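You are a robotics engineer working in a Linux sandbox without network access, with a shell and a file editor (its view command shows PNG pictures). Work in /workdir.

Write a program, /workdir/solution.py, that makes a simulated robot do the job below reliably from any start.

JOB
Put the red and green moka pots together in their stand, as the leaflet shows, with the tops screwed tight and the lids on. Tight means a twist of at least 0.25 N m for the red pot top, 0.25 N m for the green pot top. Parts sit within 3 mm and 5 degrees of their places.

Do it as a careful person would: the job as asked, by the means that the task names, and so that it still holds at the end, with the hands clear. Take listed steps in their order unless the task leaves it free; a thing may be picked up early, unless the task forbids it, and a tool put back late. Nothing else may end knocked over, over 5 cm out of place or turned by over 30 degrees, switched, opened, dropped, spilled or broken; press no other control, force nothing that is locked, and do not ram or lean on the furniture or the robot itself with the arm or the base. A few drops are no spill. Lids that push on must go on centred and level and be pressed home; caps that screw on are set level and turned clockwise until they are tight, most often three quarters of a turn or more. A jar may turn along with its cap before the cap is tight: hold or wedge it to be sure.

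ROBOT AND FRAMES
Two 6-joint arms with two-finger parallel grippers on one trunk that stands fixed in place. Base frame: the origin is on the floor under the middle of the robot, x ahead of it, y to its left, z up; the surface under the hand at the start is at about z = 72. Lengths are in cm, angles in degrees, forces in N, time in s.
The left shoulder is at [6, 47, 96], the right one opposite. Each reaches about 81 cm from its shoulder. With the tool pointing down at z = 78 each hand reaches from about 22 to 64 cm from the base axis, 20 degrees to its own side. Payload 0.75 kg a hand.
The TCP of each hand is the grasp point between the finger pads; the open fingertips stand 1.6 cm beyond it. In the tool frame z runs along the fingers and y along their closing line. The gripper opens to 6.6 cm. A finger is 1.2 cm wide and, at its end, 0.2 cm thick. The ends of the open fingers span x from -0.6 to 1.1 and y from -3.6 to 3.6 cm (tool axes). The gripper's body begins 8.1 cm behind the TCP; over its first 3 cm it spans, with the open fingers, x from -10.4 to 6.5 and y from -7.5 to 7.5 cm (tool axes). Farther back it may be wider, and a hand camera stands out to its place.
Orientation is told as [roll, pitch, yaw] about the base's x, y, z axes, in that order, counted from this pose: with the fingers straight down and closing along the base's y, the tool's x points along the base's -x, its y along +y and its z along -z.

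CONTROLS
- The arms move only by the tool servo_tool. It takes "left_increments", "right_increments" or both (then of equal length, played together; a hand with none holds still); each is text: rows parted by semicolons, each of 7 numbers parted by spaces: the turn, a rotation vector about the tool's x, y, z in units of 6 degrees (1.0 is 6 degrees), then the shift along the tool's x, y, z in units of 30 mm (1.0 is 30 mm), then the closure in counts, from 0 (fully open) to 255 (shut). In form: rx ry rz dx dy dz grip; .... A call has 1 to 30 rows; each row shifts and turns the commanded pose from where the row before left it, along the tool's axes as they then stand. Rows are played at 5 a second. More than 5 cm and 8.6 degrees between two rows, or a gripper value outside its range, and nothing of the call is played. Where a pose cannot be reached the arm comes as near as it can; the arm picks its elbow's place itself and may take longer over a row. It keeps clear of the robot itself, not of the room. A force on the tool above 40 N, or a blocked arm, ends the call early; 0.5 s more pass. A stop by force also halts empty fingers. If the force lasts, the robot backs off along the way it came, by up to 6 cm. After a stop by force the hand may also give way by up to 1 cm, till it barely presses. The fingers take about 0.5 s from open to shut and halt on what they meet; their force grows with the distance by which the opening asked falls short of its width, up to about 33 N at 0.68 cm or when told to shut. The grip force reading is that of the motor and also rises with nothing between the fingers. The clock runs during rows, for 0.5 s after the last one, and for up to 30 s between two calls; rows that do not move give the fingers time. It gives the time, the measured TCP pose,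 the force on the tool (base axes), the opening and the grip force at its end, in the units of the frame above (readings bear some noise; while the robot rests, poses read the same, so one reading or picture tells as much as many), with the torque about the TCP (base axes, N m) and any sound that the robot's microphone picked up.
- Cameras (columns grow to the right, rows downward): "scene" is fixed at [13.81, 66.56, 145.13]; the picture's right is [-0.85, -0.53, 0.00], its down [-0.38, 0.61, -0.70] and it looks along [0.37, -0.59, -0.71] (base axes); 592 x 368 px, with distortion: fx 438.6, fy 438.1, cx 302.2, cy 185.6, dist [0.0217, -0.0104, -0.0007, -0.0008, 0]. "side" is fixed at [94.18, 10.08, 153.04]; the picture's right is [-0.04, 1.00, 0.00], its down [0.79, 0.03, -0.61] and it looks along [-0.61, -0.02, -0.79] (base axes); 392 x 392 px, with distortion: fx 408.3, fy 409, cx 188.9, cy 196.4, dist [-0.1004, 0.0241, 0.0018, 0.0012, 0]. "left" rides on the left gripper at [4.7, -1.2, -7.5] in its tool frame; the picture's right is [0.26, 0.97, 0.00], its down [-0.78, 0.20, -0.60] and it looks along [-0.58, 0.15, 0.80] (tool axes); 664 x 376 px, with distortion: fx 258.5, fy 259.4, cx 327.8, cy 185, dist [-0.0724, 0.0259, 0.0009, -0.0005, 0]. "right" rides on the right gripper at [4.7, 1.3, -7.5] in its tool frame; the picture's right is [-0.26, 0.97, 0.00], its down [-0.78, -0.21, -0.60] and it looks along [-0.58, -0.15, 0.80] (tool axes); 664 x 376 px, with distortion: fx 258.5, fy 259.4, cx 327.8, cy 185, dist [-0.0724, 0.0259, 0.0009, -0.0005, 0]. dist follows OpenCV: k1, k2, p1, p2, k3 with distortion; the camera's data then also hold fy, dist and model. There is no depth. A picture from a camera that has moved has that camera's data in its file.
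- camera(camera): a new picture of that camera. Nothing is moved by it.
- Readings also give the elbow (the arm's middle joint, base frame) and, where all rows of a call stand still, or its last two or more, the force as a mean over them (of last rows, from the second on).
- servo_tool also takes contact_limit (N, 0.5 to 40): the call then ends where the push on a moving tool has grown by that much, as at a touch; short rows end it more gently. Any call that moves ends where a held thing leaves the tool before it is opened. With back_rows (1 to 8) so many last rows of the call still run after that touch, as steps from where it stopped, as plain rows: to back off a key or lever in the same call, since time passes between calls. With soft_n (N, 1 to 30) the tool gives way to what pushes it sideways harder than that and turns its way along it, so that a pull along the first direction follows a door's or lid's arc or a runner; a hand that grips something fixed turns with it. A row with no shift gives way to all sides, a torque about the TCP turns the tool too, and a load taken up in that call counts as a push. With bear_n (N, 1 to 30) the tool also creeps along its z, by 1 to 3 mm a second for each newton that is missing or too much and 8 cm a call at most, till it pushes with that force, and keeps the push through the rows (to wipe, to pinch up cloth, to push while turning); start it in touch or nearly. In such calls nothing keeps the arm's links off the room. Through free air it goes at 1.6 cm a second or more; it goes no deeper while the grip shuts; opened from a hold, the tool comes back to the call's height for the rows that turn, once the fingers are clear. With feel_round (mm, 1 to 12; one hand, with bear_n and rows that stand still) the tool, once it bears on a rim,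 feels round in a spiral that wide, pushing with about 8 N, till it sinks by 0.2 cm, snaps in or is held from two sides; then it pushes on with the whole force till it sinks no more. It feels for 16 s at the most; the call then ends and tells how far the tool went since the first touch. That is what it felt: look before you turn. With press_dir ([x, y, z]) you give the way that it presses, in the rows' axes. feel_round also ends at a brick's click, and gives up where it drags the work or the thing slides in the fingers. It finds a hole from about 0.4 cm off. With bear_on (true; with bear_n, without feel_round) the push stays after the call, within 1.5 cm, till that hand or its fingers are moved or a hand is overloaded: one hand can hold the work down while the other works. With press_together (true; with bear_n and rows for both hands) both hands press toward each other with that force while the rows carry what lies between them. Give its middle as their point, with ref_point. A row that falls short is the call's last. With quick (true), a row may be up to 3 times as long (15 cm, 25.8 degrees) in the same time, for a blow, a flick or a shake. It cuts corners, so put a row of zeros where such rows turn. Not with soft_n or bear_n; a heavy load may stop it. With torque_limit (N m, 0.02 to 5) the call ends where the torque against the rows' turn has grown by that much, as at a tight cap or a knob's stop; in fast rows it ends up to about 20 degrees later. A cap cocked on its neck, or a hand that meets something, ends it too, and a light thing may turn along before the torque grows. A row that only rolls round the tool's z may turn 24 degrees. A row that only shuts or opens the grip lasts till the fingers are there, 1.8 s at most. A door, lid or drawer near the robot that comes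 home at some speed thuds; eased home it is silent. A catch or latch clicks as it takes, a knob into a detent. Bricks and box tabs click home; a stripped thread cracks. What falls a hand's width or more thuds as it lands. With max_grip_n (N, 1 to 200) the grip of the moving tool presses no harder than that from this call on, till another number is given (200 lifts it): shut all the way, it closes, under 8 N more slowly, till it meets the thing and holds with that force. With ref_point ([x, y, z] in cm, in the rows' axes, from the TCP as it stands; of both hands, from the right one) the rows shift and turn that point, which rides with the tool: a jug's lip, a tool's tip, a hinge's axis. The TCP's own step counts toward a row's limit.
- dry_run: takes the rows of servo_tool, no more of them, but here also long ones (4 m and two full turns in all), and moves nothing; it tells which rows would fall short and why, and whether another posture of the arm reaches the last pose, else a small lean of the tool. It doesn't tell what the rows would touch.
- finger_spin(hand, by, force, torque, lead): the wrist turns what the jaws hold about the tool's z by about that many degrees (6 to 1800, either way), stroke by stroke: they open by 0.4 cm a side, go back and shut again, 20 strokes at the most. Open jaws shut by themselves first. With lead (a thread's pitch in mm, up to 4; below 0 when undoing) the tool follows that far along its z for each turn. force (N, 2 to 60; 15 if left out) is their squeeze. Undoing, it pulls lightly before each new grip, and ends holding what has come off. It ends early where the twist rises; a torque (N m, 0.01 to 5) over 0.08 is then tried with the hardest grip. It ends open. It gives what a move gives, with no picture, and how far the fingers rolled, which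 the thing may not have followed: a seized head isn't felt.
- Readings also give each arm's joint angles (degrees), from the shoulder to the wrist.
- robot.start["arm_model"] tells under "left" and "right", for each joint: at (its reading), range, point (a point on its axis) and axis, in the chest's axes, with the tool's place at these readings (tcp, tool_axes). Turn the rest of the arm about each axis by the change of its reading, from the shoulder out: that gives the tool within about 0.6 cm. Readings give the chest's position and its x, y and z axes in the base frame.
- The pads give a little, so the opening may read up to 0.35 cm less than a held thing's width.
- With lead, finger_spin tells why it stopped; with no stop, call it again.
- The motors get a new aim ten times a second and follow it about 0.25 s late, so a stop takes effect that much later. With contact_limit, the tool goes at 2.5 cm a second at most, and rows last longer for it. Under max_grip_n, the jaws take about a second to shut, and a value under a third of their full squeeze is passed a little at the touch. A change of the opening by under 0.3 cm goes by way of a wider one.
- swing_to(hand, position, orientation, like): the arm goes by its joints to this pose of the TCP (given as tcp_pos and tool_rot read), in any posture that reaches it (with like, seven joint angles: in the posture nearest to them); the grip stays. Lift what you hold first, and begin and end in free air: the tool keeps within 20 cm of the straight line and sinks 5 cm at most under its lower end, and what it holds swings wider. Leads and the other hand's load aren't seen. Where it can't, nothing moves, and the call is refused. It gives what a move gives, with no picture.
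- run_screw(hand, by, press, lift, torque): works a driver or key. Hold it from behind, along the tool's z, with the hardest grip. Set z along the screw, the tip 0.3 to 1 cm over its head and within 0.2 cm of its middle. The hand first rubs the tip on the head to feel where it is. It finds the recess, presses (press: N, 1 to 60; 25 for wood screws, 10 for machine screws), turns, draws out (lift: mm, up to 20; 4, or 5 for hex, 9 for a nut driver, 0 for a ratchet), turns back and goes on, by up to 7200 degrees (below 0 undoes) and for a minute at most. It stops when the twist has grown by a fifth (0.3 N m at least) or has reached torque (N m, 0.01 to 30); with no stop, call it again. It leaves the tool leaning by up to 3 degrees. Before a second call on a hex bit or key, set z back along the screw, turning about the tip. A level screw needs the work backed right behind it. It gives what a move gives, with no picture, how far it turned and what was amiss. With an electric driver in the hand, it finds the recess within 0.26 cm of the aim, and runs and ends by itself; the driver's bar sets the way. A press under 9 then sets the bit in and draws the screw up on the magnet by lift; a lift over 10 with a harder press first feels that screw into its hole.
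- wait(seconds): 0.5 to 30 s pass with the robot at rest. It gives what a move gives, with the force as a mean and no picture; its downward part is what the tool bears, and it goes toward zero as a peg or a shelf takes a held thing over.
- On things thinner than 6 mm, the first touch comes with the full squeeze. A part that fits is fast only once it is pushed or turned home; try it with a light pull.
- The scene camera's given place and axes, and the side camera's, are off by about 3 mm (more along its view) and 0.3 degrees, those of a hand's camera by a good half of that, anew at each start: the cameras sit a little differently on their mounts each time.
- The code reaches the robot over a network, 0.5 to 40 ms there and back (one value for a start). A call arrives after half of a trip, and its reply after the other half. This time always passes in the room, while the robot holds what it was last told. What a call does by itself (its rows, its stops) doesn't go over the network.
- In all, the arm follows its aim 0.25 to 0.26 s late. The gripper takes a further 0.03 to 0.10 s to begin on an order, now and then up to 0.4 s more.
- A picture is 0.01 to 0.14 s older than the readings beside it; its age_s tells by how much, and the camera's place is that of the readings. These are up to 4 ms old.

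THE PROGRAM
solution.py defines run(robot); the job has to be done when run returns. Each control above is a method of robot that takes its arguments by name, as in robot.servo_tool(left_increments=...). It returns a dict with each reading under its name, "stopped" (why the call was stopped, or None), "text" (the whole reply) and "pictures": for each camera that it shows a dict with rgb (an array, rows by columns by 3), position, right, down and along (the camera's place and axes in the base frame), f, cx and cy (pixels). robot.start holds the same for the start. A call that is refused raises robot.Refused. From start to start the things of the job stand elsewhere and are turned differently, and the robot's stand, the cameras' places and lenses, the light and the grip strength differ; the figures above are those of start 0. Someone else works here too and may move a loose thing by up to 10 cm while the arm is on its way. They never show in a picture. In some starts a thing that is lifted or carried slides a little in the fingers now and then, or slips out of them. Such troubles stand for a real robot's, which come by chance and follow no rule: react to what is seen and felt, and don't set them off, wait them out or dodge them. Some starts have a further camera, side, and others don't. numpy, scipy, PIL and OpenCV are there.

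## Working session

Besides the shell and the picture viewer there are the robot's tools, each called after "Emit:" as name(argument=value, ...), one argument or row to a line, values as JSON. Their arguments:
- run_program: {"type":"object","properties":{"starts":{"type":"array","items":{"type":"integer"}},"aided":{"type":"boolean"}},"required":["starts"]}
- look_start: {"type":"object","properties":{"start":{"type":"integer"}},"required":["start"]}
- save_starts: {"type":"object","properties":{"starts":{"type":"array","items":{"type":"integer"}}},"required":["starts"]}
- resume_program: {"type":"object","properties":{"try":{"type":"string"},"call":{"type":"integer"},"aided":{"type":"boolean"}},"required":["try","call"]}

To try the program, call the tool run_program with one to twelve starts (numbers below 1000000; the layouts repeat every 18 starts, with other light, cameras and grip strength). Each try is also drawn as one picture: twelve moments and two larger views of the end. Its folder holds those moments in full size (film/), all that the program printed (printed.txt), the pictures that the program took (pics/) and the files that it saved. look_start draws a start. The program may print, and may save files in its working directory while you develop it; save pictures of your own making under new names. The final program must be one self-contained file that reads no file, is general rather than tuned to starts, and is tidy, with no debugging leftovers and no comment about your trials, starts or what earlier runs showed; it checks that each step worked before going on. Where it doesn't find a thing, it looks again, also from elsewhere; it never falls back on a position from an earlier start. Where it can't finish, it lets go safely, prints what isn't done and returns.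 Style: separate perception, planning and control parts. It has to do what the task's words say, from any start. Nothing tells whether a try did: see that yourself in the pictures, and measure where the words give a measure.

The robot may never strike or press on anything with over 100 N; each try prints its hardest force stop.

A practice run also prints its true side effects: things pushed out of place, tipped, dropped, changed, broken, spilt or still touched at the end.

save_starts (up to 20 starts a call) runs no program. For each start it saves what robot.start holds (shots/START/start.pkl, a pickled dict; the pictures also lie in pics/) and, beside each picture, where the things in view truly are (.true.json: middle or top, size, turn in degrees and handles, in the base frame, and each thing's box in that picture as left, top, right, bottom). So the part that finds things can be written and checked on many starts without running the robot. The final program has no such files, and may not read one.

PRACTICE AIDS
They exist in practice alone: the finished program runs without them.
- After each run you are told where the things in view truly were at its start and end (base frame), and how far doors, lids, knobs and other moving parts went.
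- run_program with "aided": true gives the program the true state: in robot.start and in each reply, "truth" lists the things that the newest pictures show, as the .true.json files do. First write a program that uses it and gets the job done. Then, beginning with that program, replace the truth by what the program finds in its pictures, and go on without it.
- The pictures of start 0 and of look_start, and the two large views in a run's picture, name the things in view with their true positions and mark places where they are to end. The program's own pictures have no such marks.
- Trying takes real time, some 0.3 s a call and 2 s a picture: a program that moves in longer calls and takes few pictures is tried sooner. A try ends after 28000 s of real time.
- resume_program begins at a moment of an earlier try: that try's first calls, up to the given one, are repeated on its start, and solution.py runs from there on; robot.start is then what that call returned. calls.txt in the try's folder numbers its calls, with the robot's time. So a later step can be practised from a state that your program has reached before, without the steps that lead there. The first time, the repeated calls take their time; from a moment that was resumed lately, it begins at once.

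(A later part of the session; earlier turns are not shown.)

```bash
cd /workdir && cat src/a_geometry.py src/a2_things.py src/x_arm.py
```

```text
import collections
import itertools
import math
from dataclasses import dataclass, replace

import cv2
import numpy as np
from scipy import ndimage, sparse
from scipy.optimize import linear_sum_assignment
from scipy.sparse import csgraph
from scipy.spatial.transform import Rotation

# ======================================================================================
# Geometry and kinematics (cm and radians, unless a name or comment says degrees)
# ======================================================================================

UP = np.array([0.0, 0.0, 1.0])
TOOL_DOWN = np.diag([-1.0, 1.0, -1.0])
MOVING_JOINTS = [0, 1, 3, 4, 5, 6]
rad, deg, norm = np.radians, np.degrees, np.linalg.norm
ROLL_RANGE = rad(166)  # of the last joint, either way, with some to spare


def turn(vector):
    """Rotation matrix of a rotation vector."""
    return cv2.Rodrigues(np.asarray(vector, float))[0]


def turn_of(matrix):
    """Rotation vector of a rotation matrix."""
    return Rotation.from_matrix(matrix).as_rotvec()


def nearest_rotation(matrix):
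    left, _, right = np.linalg.svd(matrix)
    return left @ right


def wrap(angle):
    return (angle + np.pi) % (2 * np.pi) - np.pi


def bearing(vector):
    return math.atan2(vector[1], vector[0])


def level(angle):
    """Level unit vector with this bearing."""
    return np.array([math.cos(angle), math.sin(angle), 0.0])


def at_height(point, z):
    return np.array([point[0], point[1], z], float)


def hand_yaw(axes):
    """The bearing that the hand's camera faces."""
    return bearing(axes[:, 1]) - np.pi / 2


def hand_axes(yaw, lean=0.0):
    """Tool axes with the camera facing `yaw` and the fingers leaning that way by `lean`."""
    return turn(UP * yaw) @ turn([0.0, -lean, 0.0]) @ TOOL_DOWN


@dataclass
class Pose:
    point: np.ndarray
    axes: np.ndarray

    def to_world(self, local):
        return self.point + np.asarray(local) @ self.axes.T

    def to_local(self, world):
        return (np.asarray(world) - self.point) @ self.axes

    def shifted(self, shift):
        return Pose(self.point + shift, self.axes)

    def turned(self, vector, about):
        rotation = turn(vector)
        return Pose(about + rotation @ (self.point - about), rotation @ self.axes)

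    def __matmul__(self, local):
        return Pose(self.to_world(local.point), self.axes @ local.axes)

    @property
    def inverse(self):
        return Pose(-self.point @ self.axes, self.axes.T)

    @property
    def yaw(self):
        return bearing(self.axes[:, 0])

    @property
    def tilt(self):
        return math.acos(min(1.0, abs(self.axes[2, 2])))

    def error_to(self, other):
        return np.r_[other.point - self.point, turn_of(other.axes @ self.axes.T)]


def upright(point, yaw=0.0):
    return Pose(np.array(point, float), turn(UP * yaw))


class Chain:
    """The six joints of one arm."""

    def __init__(self, model, chest):
        self.home = rad(np.array(model["at"])[MOVING_JOINTS])
        self.limits = rad(np.array(model["range"])[MOVING_JOINTS])
        self.points = chest.to_world(np.array(model["point"])[MOVING_JOINTS])
        axes = np.array(model["axis"])[MOVING_JOINTS] @ chest.axes.T
        self.axes = axes / norm(axes, axis=1)[:, None]
        tool_axes = nearest_rotation(chest.axes @ np.array(model["tool_axes"]).T)
        self.tool = Pose(chest.to_world(model["tcp"]), tool_axes)
        self.shoulder, elbow, wrist = self.points[[1, 2, 4]]
        self.span = norm(elbow - self.shoulder) + norm(wrist - elbow)
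        self.hand_length = norm(self.tool.point - wrist)

    def state(self, joints):
        """Tool pose, Jacobian and a point on each joint's axis."""
        rotation, shift = np.eye(3), np.zeros(3)
        axes, points = np.zeros((6, 3)), np.zeros((6, 3))
        for i in range(6):
            axes[i], points[i] = rotation @ self.axes[i], rotation @ self.points[i] + shift
            rotation = rotation @ turn(self.axes[i] * (joints[i] - self.home[i]))
            shift = points[i] - rotation @ self.points[i]
        pose = Pose(rotation @ self.tool.point + shift, rotation @ self.tool.axes)
        return pose, np.vstack([np.cross(axes, pose.point - points).T, axes.T]), points

    def pose(self, joints):
        return self.state(joints)[0]

    def solve(self, pose, seed):
        """Joint angles near `seed` that bring the tool to `pose`, or as near as they can."""
        joints = np.array(seed, float)
        for _ in range(40):
            reached, jacobian, _ = self.state(joints)
            error = reached.error_to(pose)
            if np.abs(error).max() < 1e-5:
                break
            step = np.linalg.solve(jacobian.T @ jacobian + 1e-4 * np.eye(6), jacobian.T @ error)
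            joints = np.clip(joints + step * min(1.0, 0.25 / np.abs(step).max()), *self.limits.T)
        return joints

    def wrist(self, pose):
        return pose.point - self.hand_length * pose.axes[:, 2]

    def slack(self, pose):
        """How much farther the arm could stretch with the hand turned as in `pose`."""
        return self.span - norm(self.wrist(pose) - self.shoulder)

    def heading(self, point):
        return bearing(point - self.shoulder)

    def roll(self, pose):
        """About the angle of the last joint in `pose`."""
        return wrap(hand_yaw(pose.axes) - self.heading(self.wrist(pose)))

    def line(self, start, end, step):
        """Poses on the straight way, `step` cm apart, with the roll kept inside the wrist's range."""
        swing = self.roll(end) - self.roll(start)
        swing += wrap(self.heading(self.wrist(end)) - self.heading(self.wrist(start)))
        tilt, shift = turn_of(turn(-UP * swing) @ end.axes @ start.axes.T), end.point - start.point
        count = max(1, math.ceil(norm(shift) / step), math.ceil(math.hypot(swing, norm(tilt)) / rad(7.0)))
        return [self.drawn_in(Pose(start.point + shift * share,
                                   turn(UP * swing * share) @ turn(tilt * share) @ start.axes), 0.5)
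                for share in np.arange(1, count + 1) / count]

    def drawn_in(self, pose, slack):
        """The pose, shifted toward the shoulder if the arm would have less slack than that."""
        offset = self.wrist(pose) - self.shoulder
        excess = norm(offset[:2]) - math.sqrt(max((self.span - slack) ** 2 - offset[2] ** 2, 0.0))
        return pose.shifted(-level(bearing(offset)) * max(excess, 0.0))


# ======================================================================================
# The things of the job
# ======================================================================================

SIZES = ("large", "small")  # the red pot and the green pot
KINDS = ("boiler", "funnel", "gasket", "plate", "top", "lid")  # in the leaflet's order


@dataclass(frozen=True)
class Shape:
    """A round part. Heights count from its foot."""
    kind: str
    size: str
    radius: float
    height: float
    rings: tuple        # radius and height of the edges that show from above
    seat: float         # height of its foot over the board when it has been set in its place
    entry: float        # how far over its seat it meets the part under it
    held_width: float
    held_height: float  # where the pads touch it
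    tip_height: float   # of the fingertips when they hold it
    squeeze: float      # N

    def __str__(self):
        return f"{self.size} {self.kind}"

    @property
    def overlap(self):
        """How far the fingers reach down beside it."""
        return self.height - self.tip_height


def pot_shapes(size):
    neck, tall, top = (2.4, 6.2, 7.4) if size == "large" else (2.0, 5.4, 6.4)
    cup, rim = tall - 0.92, tall + 1.5
    return [
        Shape("boiler", size, neck + 0.6, tall, ((neck + 0.02, tall), (neck - 0.22, tall)),
              1.5, 0.9, 2 * neck + 1.1, tall - 2.2, tall - 2.8, 20),
        Shape("funnel", size, neck, cup, ((neck + 0.035, cup), (neck - 0.36, cup)),
              2.5, 3.0, 2 * neck - 0.15, cup - 0.05, cup - 0.55, 12),
        Shape("gasket", size, neck + 0.25, 0.8, ((neck + 0.27, 0.78), (neck - 0.44, 0.55)),
              rim - 0.3, 0.4, 2 * neck + 0.45, 0.5, 0.18, 12),
        Shape("plate", size, neck - 0.15, 1.2, ((neck - 0.15, 0.15),),
              rim + 0.3, 0.3, 1.1, 0.85, 0.4, 12),
        Shape("top", size, neck + 0.7, top, ((neck + 0.71, top), (neck + 0.47, top), (0.42, top - 1.2)),
              rim - 0.85, 1.4, 2 * neck + 1.3, top - 0.3, top - 2.4, 30),
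        Shape("lid", size, neck + 0.7, 3.1, ((neck + 0.7, 0.8), (0.57, 3.1)),
              rim + top - 2.0, 0.7, 1.5, 2.6, 1.8, 20)]


SHAPES = {(shape.kind, size): shape for size in SIZES for shape in pot_shapes(size)}
HANDLE_LENGTH = 3.2  # beyond a top's rim
THREAD_TRAVEL = 0.5  # how far a top sinks as it is screwed on

STAND_SIZE, POCKET_FLOOR = (21.0, 8.4, 2.4), 1.5
POCKETS = {"large": (-6.0, 3.07), "small": (6.0, 2.67)}  # place along the stand, radius

BOARD_SIZE = (54.0, 33.0)
HOLDERS = ((5.0, -11.5, 0.0), (-5.0, -11.5, 0.0))  # on the board, for the funnels
RAILS = ((14.0, -11.5, 0.0), (-14.0, -11.5, 0.0))  # on the board, for the filter plates
HOLDER_RADIUS, HOLDER_HEIGHT, RAIL_HEIGHT = 1.5, 1.6, 0.7


# ======================================================================================
# Control: one arm
# ======================================================================================

ROW_SHIFT, ROW_TURN = 3.0, rad(6.0)
SHOULDER = 1
SINKING_LEAD = rad(0.45)       # what the shoulder's command must be ahead for it to sink
RISING_LEAD = rad(-0.036)      # the same for rising, for each cm of reach
COMPLIANCE = rad([0, 1 / 250, 1 / 450, 0, 0, 0])  # of the joints that press down, for each N cm
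FREE_PUSH = 4.0                # N that the joints' friction shows while the hand sinks


class Arm:
    """Moves one hand in the calibrated frame and takes its pictures."""

    def __init__(self, robot, readings, side):
        self.robot, self.readings, self.side = robot, readings, side
        chest = Pose(np.array(readings["chest position"]), nearest_rotation(np.array(readings["chest axes"]).T))
        self.chain = Chain(readings["arm_model"][side], chest)
        self.calibration = Calibration(self.chain)
        self.closure = 0
        self.forget_command()

    def read(self, name):
        return self.readings[f"{self.side}_{name}"]

    @property
    def read_pose(self):
        axes = Rotation.from_euler("xyz", self.read("tool_rot"), degrees=True).as_matrix() @ TOOL_DOWN
        return Pose(np.array(self.read("tcp_pos")), axes)

    @property
    def joints(self):
        """The joints' readings, refined by the finer reading of the tool's pose."""
        joints = rad(np.array(self.read("joint angles"))[MOVING_JOINTS])
        pose, jacobian, _ = self.chain.state(joints)
        weight = np.r_[[rad(0.03) / 0.01] * 3, [1.0] * 3]
        rows = np.vstack([jacobian * weight[:, None], np.eye(6)])
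        wanted = np.r_[pose.error_to(self.read_pose) * weight, np.zeros(6)]
        return joints + np.linalg.lstsq(rows, wanted, rcond=None)[0]

    @property
    def pose(self):
        return self.calibration.tool(self.joints)

    @property
    def opening(self):
        return self.read("grip_width")

    @property
    def push(self):
        """The upward force on the tool, with the joints' friction in it."""
        return self.read("contact_force")[2]

    @property
    def twist(self):
        """The torque against a clockwise roll, with the joints' friction in it."""
        return self.read("moment")[2]

    def look(self):
        return self.view(self.robot.camera(camera=self.side)["pictures"][self.side])

    def view(self, picture):
        view = HandView(picture, self.side, self.joints, self.read_pose, self.opening)
        self.calibration.place(view)
        return view

    def play(self, commands, **options):
        """Plays a list of joint commands, a row or more each. Returns why it stopped, if it did."""
        rows, last = [], self.chain.pose(self.command)
        for joints in commands:
            pose = self.chain.pose(joints)
            shift, spin = pose.point - last.point, turn_of(last.axes.T @ pose.axes)
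            count = max(1, math.ceil(norm(shift) / 4.5), math.ceil(deg(norm(spin)) / 8.0))
            for i in range(count):
                local = shift @ last.axes @ turn(spin * i / count)
                numbers = np.r_[spin / ROW_TURN, local / ROW_SHIFT] / count
                rows.append(" ".join(f"{n:.5f}" for n in numbers))
            last = pose
        stopped = self.send(rows, **options)
        if not stopped:
            self.command = commands[-1]
        return stopped

    def send(self, rows, **options):
        for first in range(0, len(rows), 30):
            increments = "; ".join(f"{row} {self.closure}" for row in rows[first:first + 30])
            reply = self.robot.servo_tool(**{f"{self.side}_increments": increments}, **options)
            self.readings.update(reply)
            if reply["stopped"]:
                self.forget_command()
                return reply["stopped"]
        return None

    def forget_command(self):
        self.command, self.command_known = self.joints, False

    def shoulder_lead(self, joints, sinking):
        wrist = self.chain.wrist(self.chain.pose(joints))
        return SINKING_LEAD if sinking else RISING_LEAD * norm((wrist - self.chain.shoulder)[:2])

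    def follow(self, poses, fine=False, rest=0, **options):
        """Goes through the poses, with the shoulder's friction made up for.

        With `fine`, the trim that the other joints have been given stays.
        """
        offsets, last = self.calibration.offsets, self.joints
        trim, commands = self.command - last, []
        for pose in poses:
            joints = self.chain.solve(pose, last + offsets) - offsets
            change = joints[SHOULDER] - last[SHOULDER]
            if abs(change) > rad(0.1):
                lead = self.shoulder_lead(joints, change > 0)
                if abs(lead - trim[SHOULDER]) > rad(0.6) or not fine:
                    trim[SHOULDER] = lead
                    if not commands:
                        commands.append(last + trim)
            if not fine:
                trim[np.arange(6) != SHOULDER] *= 0.5
            commands.append(joints + trim)
            last = joints
        before = self.joints
        stopped = self.play(commands + commands[-1:] * rest, **options)
        travel = (self.joints - before)[SHOULDER]
        if not (stopped or self.command_known) and abs(travel) > rad(1.0):
            self.command, self.command_known = self.joints, True
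            self.command[SHOULDER] += trim[SHOULDER]
        return stopped

    def move(self, pose, step=3.0, **options):
        """Goes straight to `pose`, `step` cm a row, rolling the way that the wrist's range allows."""
        return self.follow(self.chain.line(self.pose, pose, step), **options)

    def error(self, goal, tip):
        """How far the point `tip` of the tool frame, and the tool's axes, are from `goal`."""
        pose = self.pose
        return np.r_[goal.to_world(tip) - pose.to_world(tip), pose.error_to(goal)[3:]]

    def nudge(self, error, tip, sink=0.0, gain=0.6):
        """One small step against the error, sideways and in angle, and `sink` cm down."""
        pose, jacobian, _ = self.chain.state(self.joints + self.calibration.offsets)
        jacobian[:3] += np.cross(jacobian[3:].T, pose.axes @ tip).T
        step = np.linalg.solve(jacobian, [0, 0, -sink, 0, 0, 0])
        weight = 1 / np.r_[0.04, 0.04, 0.4, rad([0.6, 0.6, 0.6])]
        rows = np.vstack([jacobian * weight[:, None], np.diag(1 / rad([1.0, 0.01, 1.0, 1.0, 1.0, 1.0]))])
        wanted = np.r_[error * [1, 1, 0, 1, 1, 1] * weight, np.zeros(6)]
        return self.play([self.command + step + gain * np.linalg.lstsq(rows, wanted, rcond=None)[0]])

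    def settle(self, goal, tip=(0, 0, 0), within=0.06, angle=rad(0.8), tries=10):
        """Brings the point `tip` of the tool frame over or under where `goal` has it."""
        for attempt in range(tries + 1):
            error = self.error(goal, tip)
            if norm(error[:2]) < within and norm(error[3:]) < angle:
                return True
            if attempt == tries or self.nudge(error, tip):
                return False

    def sink(self, goal, tip=(0, 0, 0), within=0.1, force=3.5, step=0.25):
        """Sinks to `goal` in small steps, keeping in line, unless it meets something first.

        Returns the height that is left.
        """
        waited, pushes = 0, [self.push]
        for _ in range(80):
            error = self.error(goal, tip)
            if -error[2] < 0.08 or self.push > 1.5 * max(np.median(pushes), 2.5) + force:
                break
            waited = waited + 1 if norm(error[:2]) > within and waited < 3 else 0
            if self.nudge(error, tip, 0.0 if waited else min(step, max(-error[2] * 0.7, 0.1))):
                break
            pushes.append(self.push)
        return -self.error(goal, tip)[2]

    def rise(self, height, tip=(0, 0, 0), step=0.5):
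        """Rises in small steps, keeping in line."""
        goal, command = self.pose.shifted(UP * height), self.command.copy()
        command[SHOULDER] = self.joints[SHOULDER] + 0.8 * self.shoulder_lead(self.joints, False)
        stopped = self.play([command])
        for _ in range(30):
            error = self.error(goal, tip)
            if stopped or error[2] < 0.1:
                break
            stopped = self.nudge(error, tip, -step)
        return stopped

    def press(self, force):
        """Presses straight down with about this force, until the hand is relaxed or stopped."""
        for _ in range(8):
            missing = min(force + FREE_PUSH - self.push, 9.0)
            if missing < 1.0 or self.play([self.command - missing * COMPLIANCE * self.chain.state(self.joints)[1][2]]):
                return

    def relax(self):
        """Stops pressing on whatever the hand touches."""
        return self.play([self.joints])

    @property
    def roll_room(self):
        """How far the hand can still roll clockwise."""
        return self.chain.roll(self.pose) + ROLL_RANGE

    def roll(self, angle, rest=0, **options):
        """Rolls the hand clockwise."""
        steps = np.linspace(0, angle, math.ceil(angle / rad(7.9)) + 1)[1:]
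        commands = [self.command - [0, 0, 0, 0, 0, step] for step in steps]
        return self.play(commands + commands[-1:] * rest, **options) if commands else None

    def aim_opening(self, width):
        """Sets the opening that the fingers take with the next move."""
        self.closure = int(np.clip(round(255 * (1 - width / OPEN_WIDTH)), 0, 255))

    def set_opening(self, width, force=200):
        self.aim_opening(width)
        return self.play([self.command], max_grip_n=force)
```

```bash
cd /workdir && cat src/p_plan.py
```

```text
# ======================================================================================
# Planning: what is where, and how the hands get there
# ======================================================================================

OPEN_WIDTH, TIP_DEPTH = 6.6, 1.6
FINGERTIP = np.array([0.0, 0.0, TIP_DEPTH])
PAD = np.array([(x, 0.0, z) for x in np.linspace(-0.6, 0.7, 9) for z in np.linspace(-2.0, TIP_DEPTH, 25)])
LINE_OF_SIGHT = np.array([-0.35, 0.0, 0.94])  # the part of the picture that the fingers leave free
CAMERA_PLACE = np.array([4.7, 0.0, -7.5])
BODY_EDGE = np.array([-10.4, 0.0, -8.1])  # the lowest point of the gripper's body when it leans
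SCREWING_DEPTH = 5.15  # of the fingertips under a top's rim, so that the step in the fingers bears on it
EASY_REACH = 56.5  # from the shoulder, for a hand that points straight down

# Aim ahead of the board's middle and toward the arm's own side; the hand's height; then in
# degrees its yaw from the arm's heading, its lean and its sideways tilt.
SURVEY = [(0, 16, 24, 0, -28, 0), (6, 16, 20, 55, -10, 12), (-4, 16, 24, 115, -15, 0),
          (-8, 4, 21, 60, -15, -15), (0, 0, 26, 0, -20, -10), (0, -14, 25, 0, -5, 0),
          (10, -4, 19, 15, 12, 15), (-6, 0, 20, -45, -5, 15), (-4, 14, 25, -120, -10, 10),
          (4, 16, 22, -60, -15, -15), (14, 16, 19, 0, 15, -12)]
SURVEY_SHIFTS = np.array([(0.0, 0.0, 0.0), (-4.0, 5.0, -1.0), (3.0, -5.0, 2.0)])  # for looking again

# The lean in degrees that counts as one unit of trouble, and the trouble of setting a part down on the way.
EASY_LEAN = {"boiler": 12, "funnel": 14, "gasket": 11, "plate": 14, "top": 12, "lid": 16}
RELAY_COST = {"boiler": 4, "funnel": 12, "gasket": 3, "plate": 4, "top": 4, "lid": 3}


def cost_of(option):
    return option[0]


def hand_points(opening):
    """Points on the outside of the fingers, the gripper's body and its camera, in the tool frame."""
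    depths = (-6.0, -3.7, TIP_DEPTH)
    points = []
    for z in np.linspace(-6.0, TIP_DEPTH, 11):
        front, back, thick = (np.interp(z, depths, v) for v in ((-3.5, -2.9, -0.6), (1.9, 1.9, 0.9), (4, 2.6, 0.3)))
        points += [(x, sign * (opening / 2 + y), z) for x in np.linspace(front, back, 4)
                   for y in (0, thick) for sign in (1, -1)]
    points += [(x, y, -8.1) for x in np.linspace(-10.4, 6.5, 10) for y in np.linspace(-7.5, 7.5, 9)]
    points += [(x, y, -6.8) for x in (3.0, 5.0, 7.0) for y in np.linspace(-3.5, 3.5, 5)]
    return np.array(points)


def hull_points(shape):
    """Points round a part, in its own frame."""
    points = Outline.rings([(shape.radius, 0.0), (shape.radius, shape.rings[0][1]), (0.8, shape.height)], 0.8).points
    if shape.kind == "top":
        points = np.vstack([points, [(shape.radius + HANDLE_LENGTH, 0, z) for z in (2.0, shape.height)]])
    return points


def open_width(width):
    """How wide the fingers open beside a thing of this width."""
    return min(OPEN_WIDTH, width + 1.5)


def look_height(shape):
    """How far over its grip on a part the hand stops to look at it."""
    return max(3.5, shape.overlap + 2.0)


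def hand_pose(shape, foot, yaw, lean):
    """Where the hand is when it holds the part that stands upright at `foot`."""
    axes = hand_axes(yaw, lean)
    pad = PAD @ axes.T
    height = shape.tip_height - pad[:, 2].min()
    touching = np.abs(pad[:, 2] + height - shape.held_height) < 0.2
    return Pose(foot + at_height(-pad[touching].mean(0), height), axes)


class Obstacles:
    """Upright cylinders, each as x, y, radius and the height of its top."""

    def __init__(self, cylinders):
        self.cylinders = np.array(cylinders, float).reshape(-1, 4)

    def clearance(self, points):
        x, y, radius, top = self.cylinders[self.cylinders[:, 3] > points[:, 2].min() - 4].T
        gaps = np.maximum(np.hypot(points[:, :1] - x, points[:, 1:2] - y) - radius, points[:, 2:] - top)
        return gaps.min(initial=4.0)

    def headroom(self, points, aside):
        """How far the points are above whatever is under them or within `aside`."""
        x, y, radius, top = self.cylinders.T
        near = np.hypot(points[:, :1] - x, points[:, 1:2] - y) < radius + aside
        return (points[:, 2:] - top)[near].min(initial=np.inf)


class Bench:
    """What is known about the things."""

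    def __init__(self, board, stand, parts):
        self.board, self.stand, self.parts, self.placed = board, stand, parts, set()
        self.floor = board.pose.point[2]

    def stack(self, size):
        """The parts of a pot that are in their places, from the bottom up."""
        return [self.parts[SHAPES[kind, size]] for kind in KINDS if SHAPES[kind, size] in self.placed]

    def loose(self):
        """The parts that aren't in their places yet, in the leaflet's order."""
        return [self.parts[SHAPES[kind, size]] for kind in KINDS for size in SIZES
                if SHAPES[kind, size] not in self.placed]

    def is_due(self, part):
        """Whether a part is the next one of its pot."""
        return KINDS.index(part.shape.kind) == len(self.stack(part.shape.size))

    def doubt(self, size):
        """Has the uppermost part of a pot looked at again. A top stays: it has caught on its boiler."""
        self.placed -= {part.shape for part in self.stack(size)[-1:] if part.shape.kind != "top"}

    def base(self, size):
        """The thing that the next part of a pot goes onto."""
        return ([self.stand] + self.stack(size))[-1]

    def pocket(self, size):
        return self.stand.pose.to_world([POCKETS[size][0], 0, 0])

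    def axis(self, size):
        return self.base(size).pose.point if self.stack(size) else self.pocket(size)

    def seat(self, shape):
        return at_height(self.axis(shape.size), self.floor + shape.seat)

    def align_stack(self, size, point):
        for part in self.stack(size):
            part.pose = upright(at_height(point, part.pose.point[2]), part.pose.yaw)

    def settle(self, part):
        """Counts a part as placed if it sits right on its seat. Tells whether it does."""
        shape, seat = part.shape, self.seat(part.shape)
        if norm((part.middle - seat)[:2]) > 0.35 or abs(part.pose.point[2] - seat[2]) > 0.35 or part.pose.tilt > rad(4.5):
            return False
        middle, part.pose = part.middle, upright(seat, part.pose.yaw)
        self.placed.add(shape)
        self.align_stack(shape.size, middle)
        return True

    def move_stand(self, pose):
        for shape in self.placed:
            self.parts[shape].pose = pose @ self.stand.pose.inverse @ self.parts[shape].pose
        self.stand.pose = pose

    def obstacles(self, without=()):
        cylinders = []

        def add(pose, places, radius, height):
            cylinders.extend((x, y, radius, z + height) for x, y, z in pose.to_world(np.array(places, float)))

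        add(self.board.pose, HOLDERS, HOLDER_RADIUS, HOLDER_HEIGHT)
        add(self.board.pose, [np.add(rail, (0, y, 0)) for rail in RAILS for y in (-2, 0, 2)], 1.4, RAIL_HEIGHT)
        if self.stand not in without:
            add(self.stand.pose, [(x, y, 0) for x in np.linspace(-9.3, 9.3, 11) for y in (-3, 0, 3)], 1.45, STAND_SIZE[2])
        for shape, part in self.parts.items():
            if part not in without:
                add(part.pose, [(0, 0, 0)], shape.radius, shape.height)
                if shape.kind == "top":
                    add(part.pose, [(shape.radius + x, 0, 0) for x in (0.7, 1.7, 2.7)], 0.7, shape.height - 0.4)
        return Obstacles(cylinders)

    def free_spots(self, part):
        """Places on the board where a part can be set down."""
        obstacles = self.obstacles([part])
        room = part.shape.radius + (HANDLE_LENGTH + 0.7 if part.shape.kind == "top" else 1.5)
        x, y, radius, _ = obstacles.cylinders.T
        spots = self.board.pose.to_world([(x, y, 0.0) for x in range(-22, 23, 2) for y in range(-12, 13, 2)])
        return [spot for spot in spots if (np.hypot(spot[0] - x, spot[1] - y) - radius).min() > room]


@dataclass
class Move:
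    """How one hand takes a part and sets it down."""
    cost: float
    side: str
    lean: float
    pick_yaw: float
    place_yaw: float
    spot: np.ndarray = None  # where it is set down on the way, if it can't go straight to its seat


@dataclass
class Hold:
    """A part in a hand."""
    part: Thing
    move: Move
    grasp: Pose  # of the part, in the tool frame
    view: View   # shows what the hand and the part hide from the camera

    def hand_pose(self, foot, yaw):
        """Where the hand is, with this yaw, when the part stands upright at `foot`."""
        return upright(foot, yaw - hand_yaw(self.grasp.axes.T)) @ self.grasp.inverse


class Planner:
    def __init__(self, chains, bench):
        self.chains, self.bench = chains, bench

    def best_yaw(self, side, shape, foot, lean, obstacles, handle=None):
        """The cost and the yaw of the best way to have the hand at a part that stands at `foot`."""
        chain, points, best = self.chains[side], hand_points(open_width(shape.held_width)), (np.inf, 0.0)
        for offset in sorted(range(-140, 141, 10), key=abs):
            yaw = chain.heading(foot) + rad(offset)
            cost = (offset / 90) ** 2 * (1 + (lean / rad(15)) ** 2)
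            if handle is not None:
                askew = abs(wrap(2 * (yaw - handle))) / 2
                cost += (askew / rad(35)) ** 2 if askew < rad(45) else np.inf
            if cost >= best[0]:
                continue
            pose = hand_pose(shape, foot, yaw, lean)
            slack = min(chain.slack(pose), chain.slack(pose.shifted(UP * 10)) + 0.5)
            if slack > 1.3 and pose.to_world(BODY_EDGE)[2] > self.bench.floor + 1.0:
                clearance = obstacles.clearance(pose.to_world(points))
                if clearance > 0.2:
                    cost += 0.6 * max(0.0, 3.0 - slack) ** 2 + 3.0 * max(0.0, 1.3 - clearance) ** 2
                    best = min(best, (cost, yaw))
        return best

    def direct_move(self, part, start, end):
        """The best move of a part from the pose `start` to the point `end` by one hand."""
        shape, bench = part.shape, self.bench
        obstacles = bench.obstacles([part, *bench.stack(shape.size)])
        handle = start.yaw if shape.kind == "top" and start is part.pose else None
        best = Move(np.inf, "", 0.0, 0.0, 0.0)
        for lean in range(0, 46, 3):
            for side in self.chains:
                cost = (lean / EASY_LEAN[shape.kind]) ** 2
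                if cost < best.cost:
                    pick, pick_yaw = self.best_yaw(side, shape, start.point, rad(lean), obstacles, handle)
                    place, place_yaw = self.best_yaw(side, shape, end, rad(lean), obstacles)
                    if cost + pick + place < best.cost:
                        best = Move(cost + pick + place, side, rad(lean), pick_yaw, place_yaw)
        return best

    def lean_cost(self, shape, start, end):
        """A quick guess at the cost of a direct move, from the distances alone."""
        distance = min(max(norm((point - chain.shoulder)[:2]) for point in (start, end))
                       for chain in self.chains.values())
        return (deg(math.asin(np.clip((distance - EASY_REACH) / 20, 0, 1))) / EASY_LEAN[shape.kind]) ** 2

    def move(self, part):
        """The next move that brings a part toward its seat, or None."""
        shape, seat = part.shape, self.bench.seat(part.shape)
        best, extra = self.direct_move(part, part.pose, seat), RELAY_COST[shape.kind]
        if best.cost > extra:
            spots = sorted(self.bench.free_spots(part), key=lambda spot: self.lean_cost(shape, part.pose.point, spot)
                           + self.lean_cost(shape, spot, seat))
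            for spot in spots[:12]:
                first = self.direct_move(part, part.pose, spot)
                cost = extra + first.cost + self.direct_move(part, upright(spot), seat).cost
                if cost < best.cost:
                    best = replace(first, cost=cost, spot=spot)
        return best if np.isfinite(best.cost) else None

    def holding_yaw(self, hold, foot):
        """The hand's yaw for setting the held part down at `foot`, or None if it can't."""
        obstacles = self.bench.obstacles([hold.part, *self.bench.stack(hold.part.shape.size)])
        cost, yaw = self.best_yaw(hold.move.side, hold.part.shape, foot, hold.move.lean, obstacles)
        return yaw if np.isfinite(cost) else None

    def seating_yaw(self, hold):
        """The hand's yaw for setting the held part in its place, or None if it has to go elsewhere first."""
        if hold.move.spot is None and self.bench.is_due(hold.part):
            return self.holding_yaw(hold, self.bench.seat(hold.part.shape))
        return None

    def resting_place(self, hold):
        """A spot on the board for the held part and the hand's yaw there, or None."""
        wanted = hold.part.pose.point if hold.move.spot is None else hold.move.spot
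        for spot in sorted(self.bench.free_spots(hold.part), key=lambda spot: norm((spot - wanted)[:2])):
            if (yaw := self.holding_yaw(hold, spot)) is not None:
                return spot, yaw
        return None

    def screwing_side(self, point):
        """The arm whose shoulder is nearest to a point, and how far that is."""
        distance, side = min((norm((point - chain.shoulder)[:2]), side) for side, chain in self.chains.items())
        return side, distance

    def screwing_grip(self, side, top):
        """The grip on a top, clear of its handle, from which the hand can roll farthest."""
        chain = self.chains[side]
        heading = chain.heading(top.pose.point)
        rolls = [wrap(top.pose.yaw + rad(half + askew) - heading) for half in (0, 180) for askew in range(-28, 29, 4)]
        point = top.pose.point + UP * (top.shape.height - SCREWING_DEPTH + TIP_DEPTH)
        return Pose(point, hand_axes(heading + max(roll for roll in rolls if roll < ROLL_RANGE)))

    def handle_turn(self, top):
        """How far a pot must turn clockwise for its handle to point as in the leaflet."""
        angle = (top.pose.yaw - self.bench.stand.pose.yaw - np.pi) % (2 * np.pi)
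        return angle if abs(wrap(angle)) > rad(10) else 0.0

    def stand_shift(self, home):
        """The shift of the empty stand that brings it within easy reach, keeping it near `home`."""
        bench = self.bench
        obstacles = bench.obstacles([bench.stand])
        edge = bench.stand.pose.to_world(Outline.rectangle(*STAND_SIZE[:2], -1.0, 1.0).points)
        room = min(0.8, obstacles.clearance(edge) - 0.1)

        def cost(shift):
            distances = [self.screwing_side(bench.axis(size) + shift)[1] for size in SIZES]
            moves = [min(self.lean_cost(part.shape, part.pose.point, bench.axis(part.shape.size) + shift),
                         RELAY_COST[part.shape.kind] + 1) for part in bench.loose()]
            astray = min(norm(shift), norm((bench.stand.pose.point + shift - home)[:2]))
            return (sum(2 * max(0.0, distance - EASY_REACH) ** 2 for distance in distances) + 0.5 * sum(moves)
                    + 2.0 * shift.any() + 0.2 * norm(shift) + 20 * max(0.0, astray - 4.0))

        ticks = np.arange(-10, 10.1, 0.5)
        for shift in sorted((np.array([x, y, 0.0]) for x in ticks for y in ticks), key=cost):
            if all(obstacles.clearance(edge + shift * share) >= room for share in np.linspace(0, 1, 8)):
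                return shift
        return np.zeros(3)

    def stand_grip(self, shift):
        """The side, pose and width of a pinch on the wall of one of the stand's pockets, or None."""
        stand, obstacles, options = self.bench.stand.pose, self.bench.obstacles([self.bench.stand]), []
        for along, radius in POCKETS.values():
            for outward, extent in (((0, 1, 0), STAND_SIZE[1] / 2), ((0, -1, 0), STAND_SIZE[1] / 2),
                                    ((np.sign(along), 0, 0), STAND_SIZE[0] / 2 - abs(along))):
                wall = stand.to_world(np.multiply(outward, (radius + extent) / 2) + [along, 0, POCKET_FLOOR + 0.25])
                for (side, chain), flip in itertools.product(self.chains.items(), (1, -1)):
                    axes = hand_axes(bearing(stand.axes @ outward) + flip * np.pi / 2)
                    poses = [Pose(wall + UP * TIP_DEPTH + shift * share, axes) for share in (0, 0.5, 1)]
                    clearance = min(obstacles.clearance(pose.to_world(hand_points(3.5))) for pose in poses)
                    slack = min(chain.slack(pose.shifted(UP * 8)) for pose in poses)
                    if clearance > 0.5 and slack > 1.0 and abs(chain.roll(poses[0])) < rad(150):
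                        cost = 0.3 * abs(chain.roll(poses[0])) - min(clearance, 2) - 0.3 * min(slack, 5)
                        options.append((cost, side, poses[0], extent - radius))
        return min(options, key=cost_of)[1:] if options else None

    def safe_height(self, poses, points, without=()):
        """How high the TCP must be in these poses for these points of the tool frame to clear the things."""
        swept = np.vstack([Pose(at_height(pose.point, 0.0), pose.axes).to_world(points) for pose in poses])
        return 2.0 - min(self.bench.obstacles(without).headroom(swept, 1.5), swept[:, 2].min() - self.bench.floor)

    def raised(self, pose, points, without=()):
        return Pose(at_height(pose.point, max(pose.point[2], self.safe_height([pose], points, without))), pose.axes)

    def route(self, side, start, goal, points, without=()):
        """Poses that take these points of the tool frame up, over the things and down to `goal`."""
        chain = self.chains[side]
        way = [start] + chain.line(start, goal, 1.5)
        height = self.safe_height(way, points, without)
        if norm((goal.point - start.point)[:2]) > 10:  # someone may have put a tall part in the way
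            tallest = max([part.shape.height for part in self.bench.loose()], default=0.0)
            height = max(height, self.bench.floor + tallest + 1.5 - min((points @ pose.axes[2]).min() for pose in way))
        up, over = (Pose(at_height(pose.point, max(pose.point[2], height)), pose.axes) for pose in (start, goal))
        near = Pose(at_height(goal.point, min(goal.point[2] + 2.0, over.point[2])), goal.axes)
        legs = ((start, up, 2.0), (up, over, 3.0), (over, near, 2.0), (near, goal, 0.7))
        return [pose for leg in legs for pose in chain.line(*leg)]

    def peek_poses(self, side, goal, points, view, target, without):
        """A pose on either side of `goal` from which the camera sees the target past what the hand holds."""
        chain, edges = self.chains[side], target.pose.to_world(target.outline.points)

        def option(back, aside):
            shift = aside * goal.axes[:, 1] - back * level(hand_yaw(goal.axes))
            pose = chain.drawn_in(self.raised(goal.shifted(shift), points, without), 1.0)
            seen = view.sees(view.tool.to_world(pose.to_local(edges))).mean()
            return 0.03 * norm(pose.point - goal.point) - seen, pose

        best = [min((option(back, sign * aside) for back in (-3, -1.5, 0, 1.5) for aside in (0, 5, 6.5, 8)), key=cost_of)
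                for sign in (1, -1)]
        return [pose for _, pose in sorted(best, key=cost_of)]


def viewpoint(chain, aim, height, yaw, lean, tilt=0.0):
    """A pose from which the camera sees `aim`, drawn in toward the shoulder as far as needed."""
    mirror = np.sign(chain.shoulder[1])
    axes = hand_axes(chain.heading(aim) + mirror * rad(yaw), rad(lean)) @ turn([mirror * rad(tilt), 0, 0])
    sight, camera = axes @ LINE_OF_SIGHT, axes @ CAMERA_PLACE
    return chain.drawn_in(Pose(aim - camera + sight * (height + camera[2]) / sight[2], axes), 2.5)


def survey_poses(chain, middle):
    mirror = np.sign(chain.shoulder[1])
    return [viewpoint(chain, middle + [ahead, mirror * aside, 0], *rest) for ahead, aside, *rest in SURVEY]


def search_poses(chain, middle, view):
    """A few poses from which the camera, hindered as it is in `view`, sees all round a point."""
    area = middle + np.array([(x, y, 0) for x in range(-12, 13, 2) for y in range(-12, 13, 2) if math.hypot(x, y) < 13])
    aims = [middle] + [middle + 7.0 * level(angle) for angle in rad([0, 90, 180, 270])]
    options = [viewpoint(chain, aim, 20.0, yaw, lean)
               for aim in aims for yaw in range(-120, 121, 40) for lean in (-20, -5, 10)]
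    rays = [pose.to_world(CAMERA_PLACE) - area for pose in options]
    merits = np.array([view.sees(view.tool.to_world(pose.to_local(area))) * (ray[:, 2] / norm(ray, axis=1)) ** 3
                       for pose, ray in zip(options, rays)])
    wanted, poses = np.ones(len(area)), []
    for _ in range(4):
        best = np.argmax(merits @ wanted)
        wanted, merits[best] = wanted * (1 - 0.8 * merits[best]), 0.0
        poses.append(options[best])
    return sorted(poses, key=chain.roll)


def parking_pose(chain):
    return Pose(chain.shoulder + [24.0, 0.0, 4.0], hand_axes(0.0))
```

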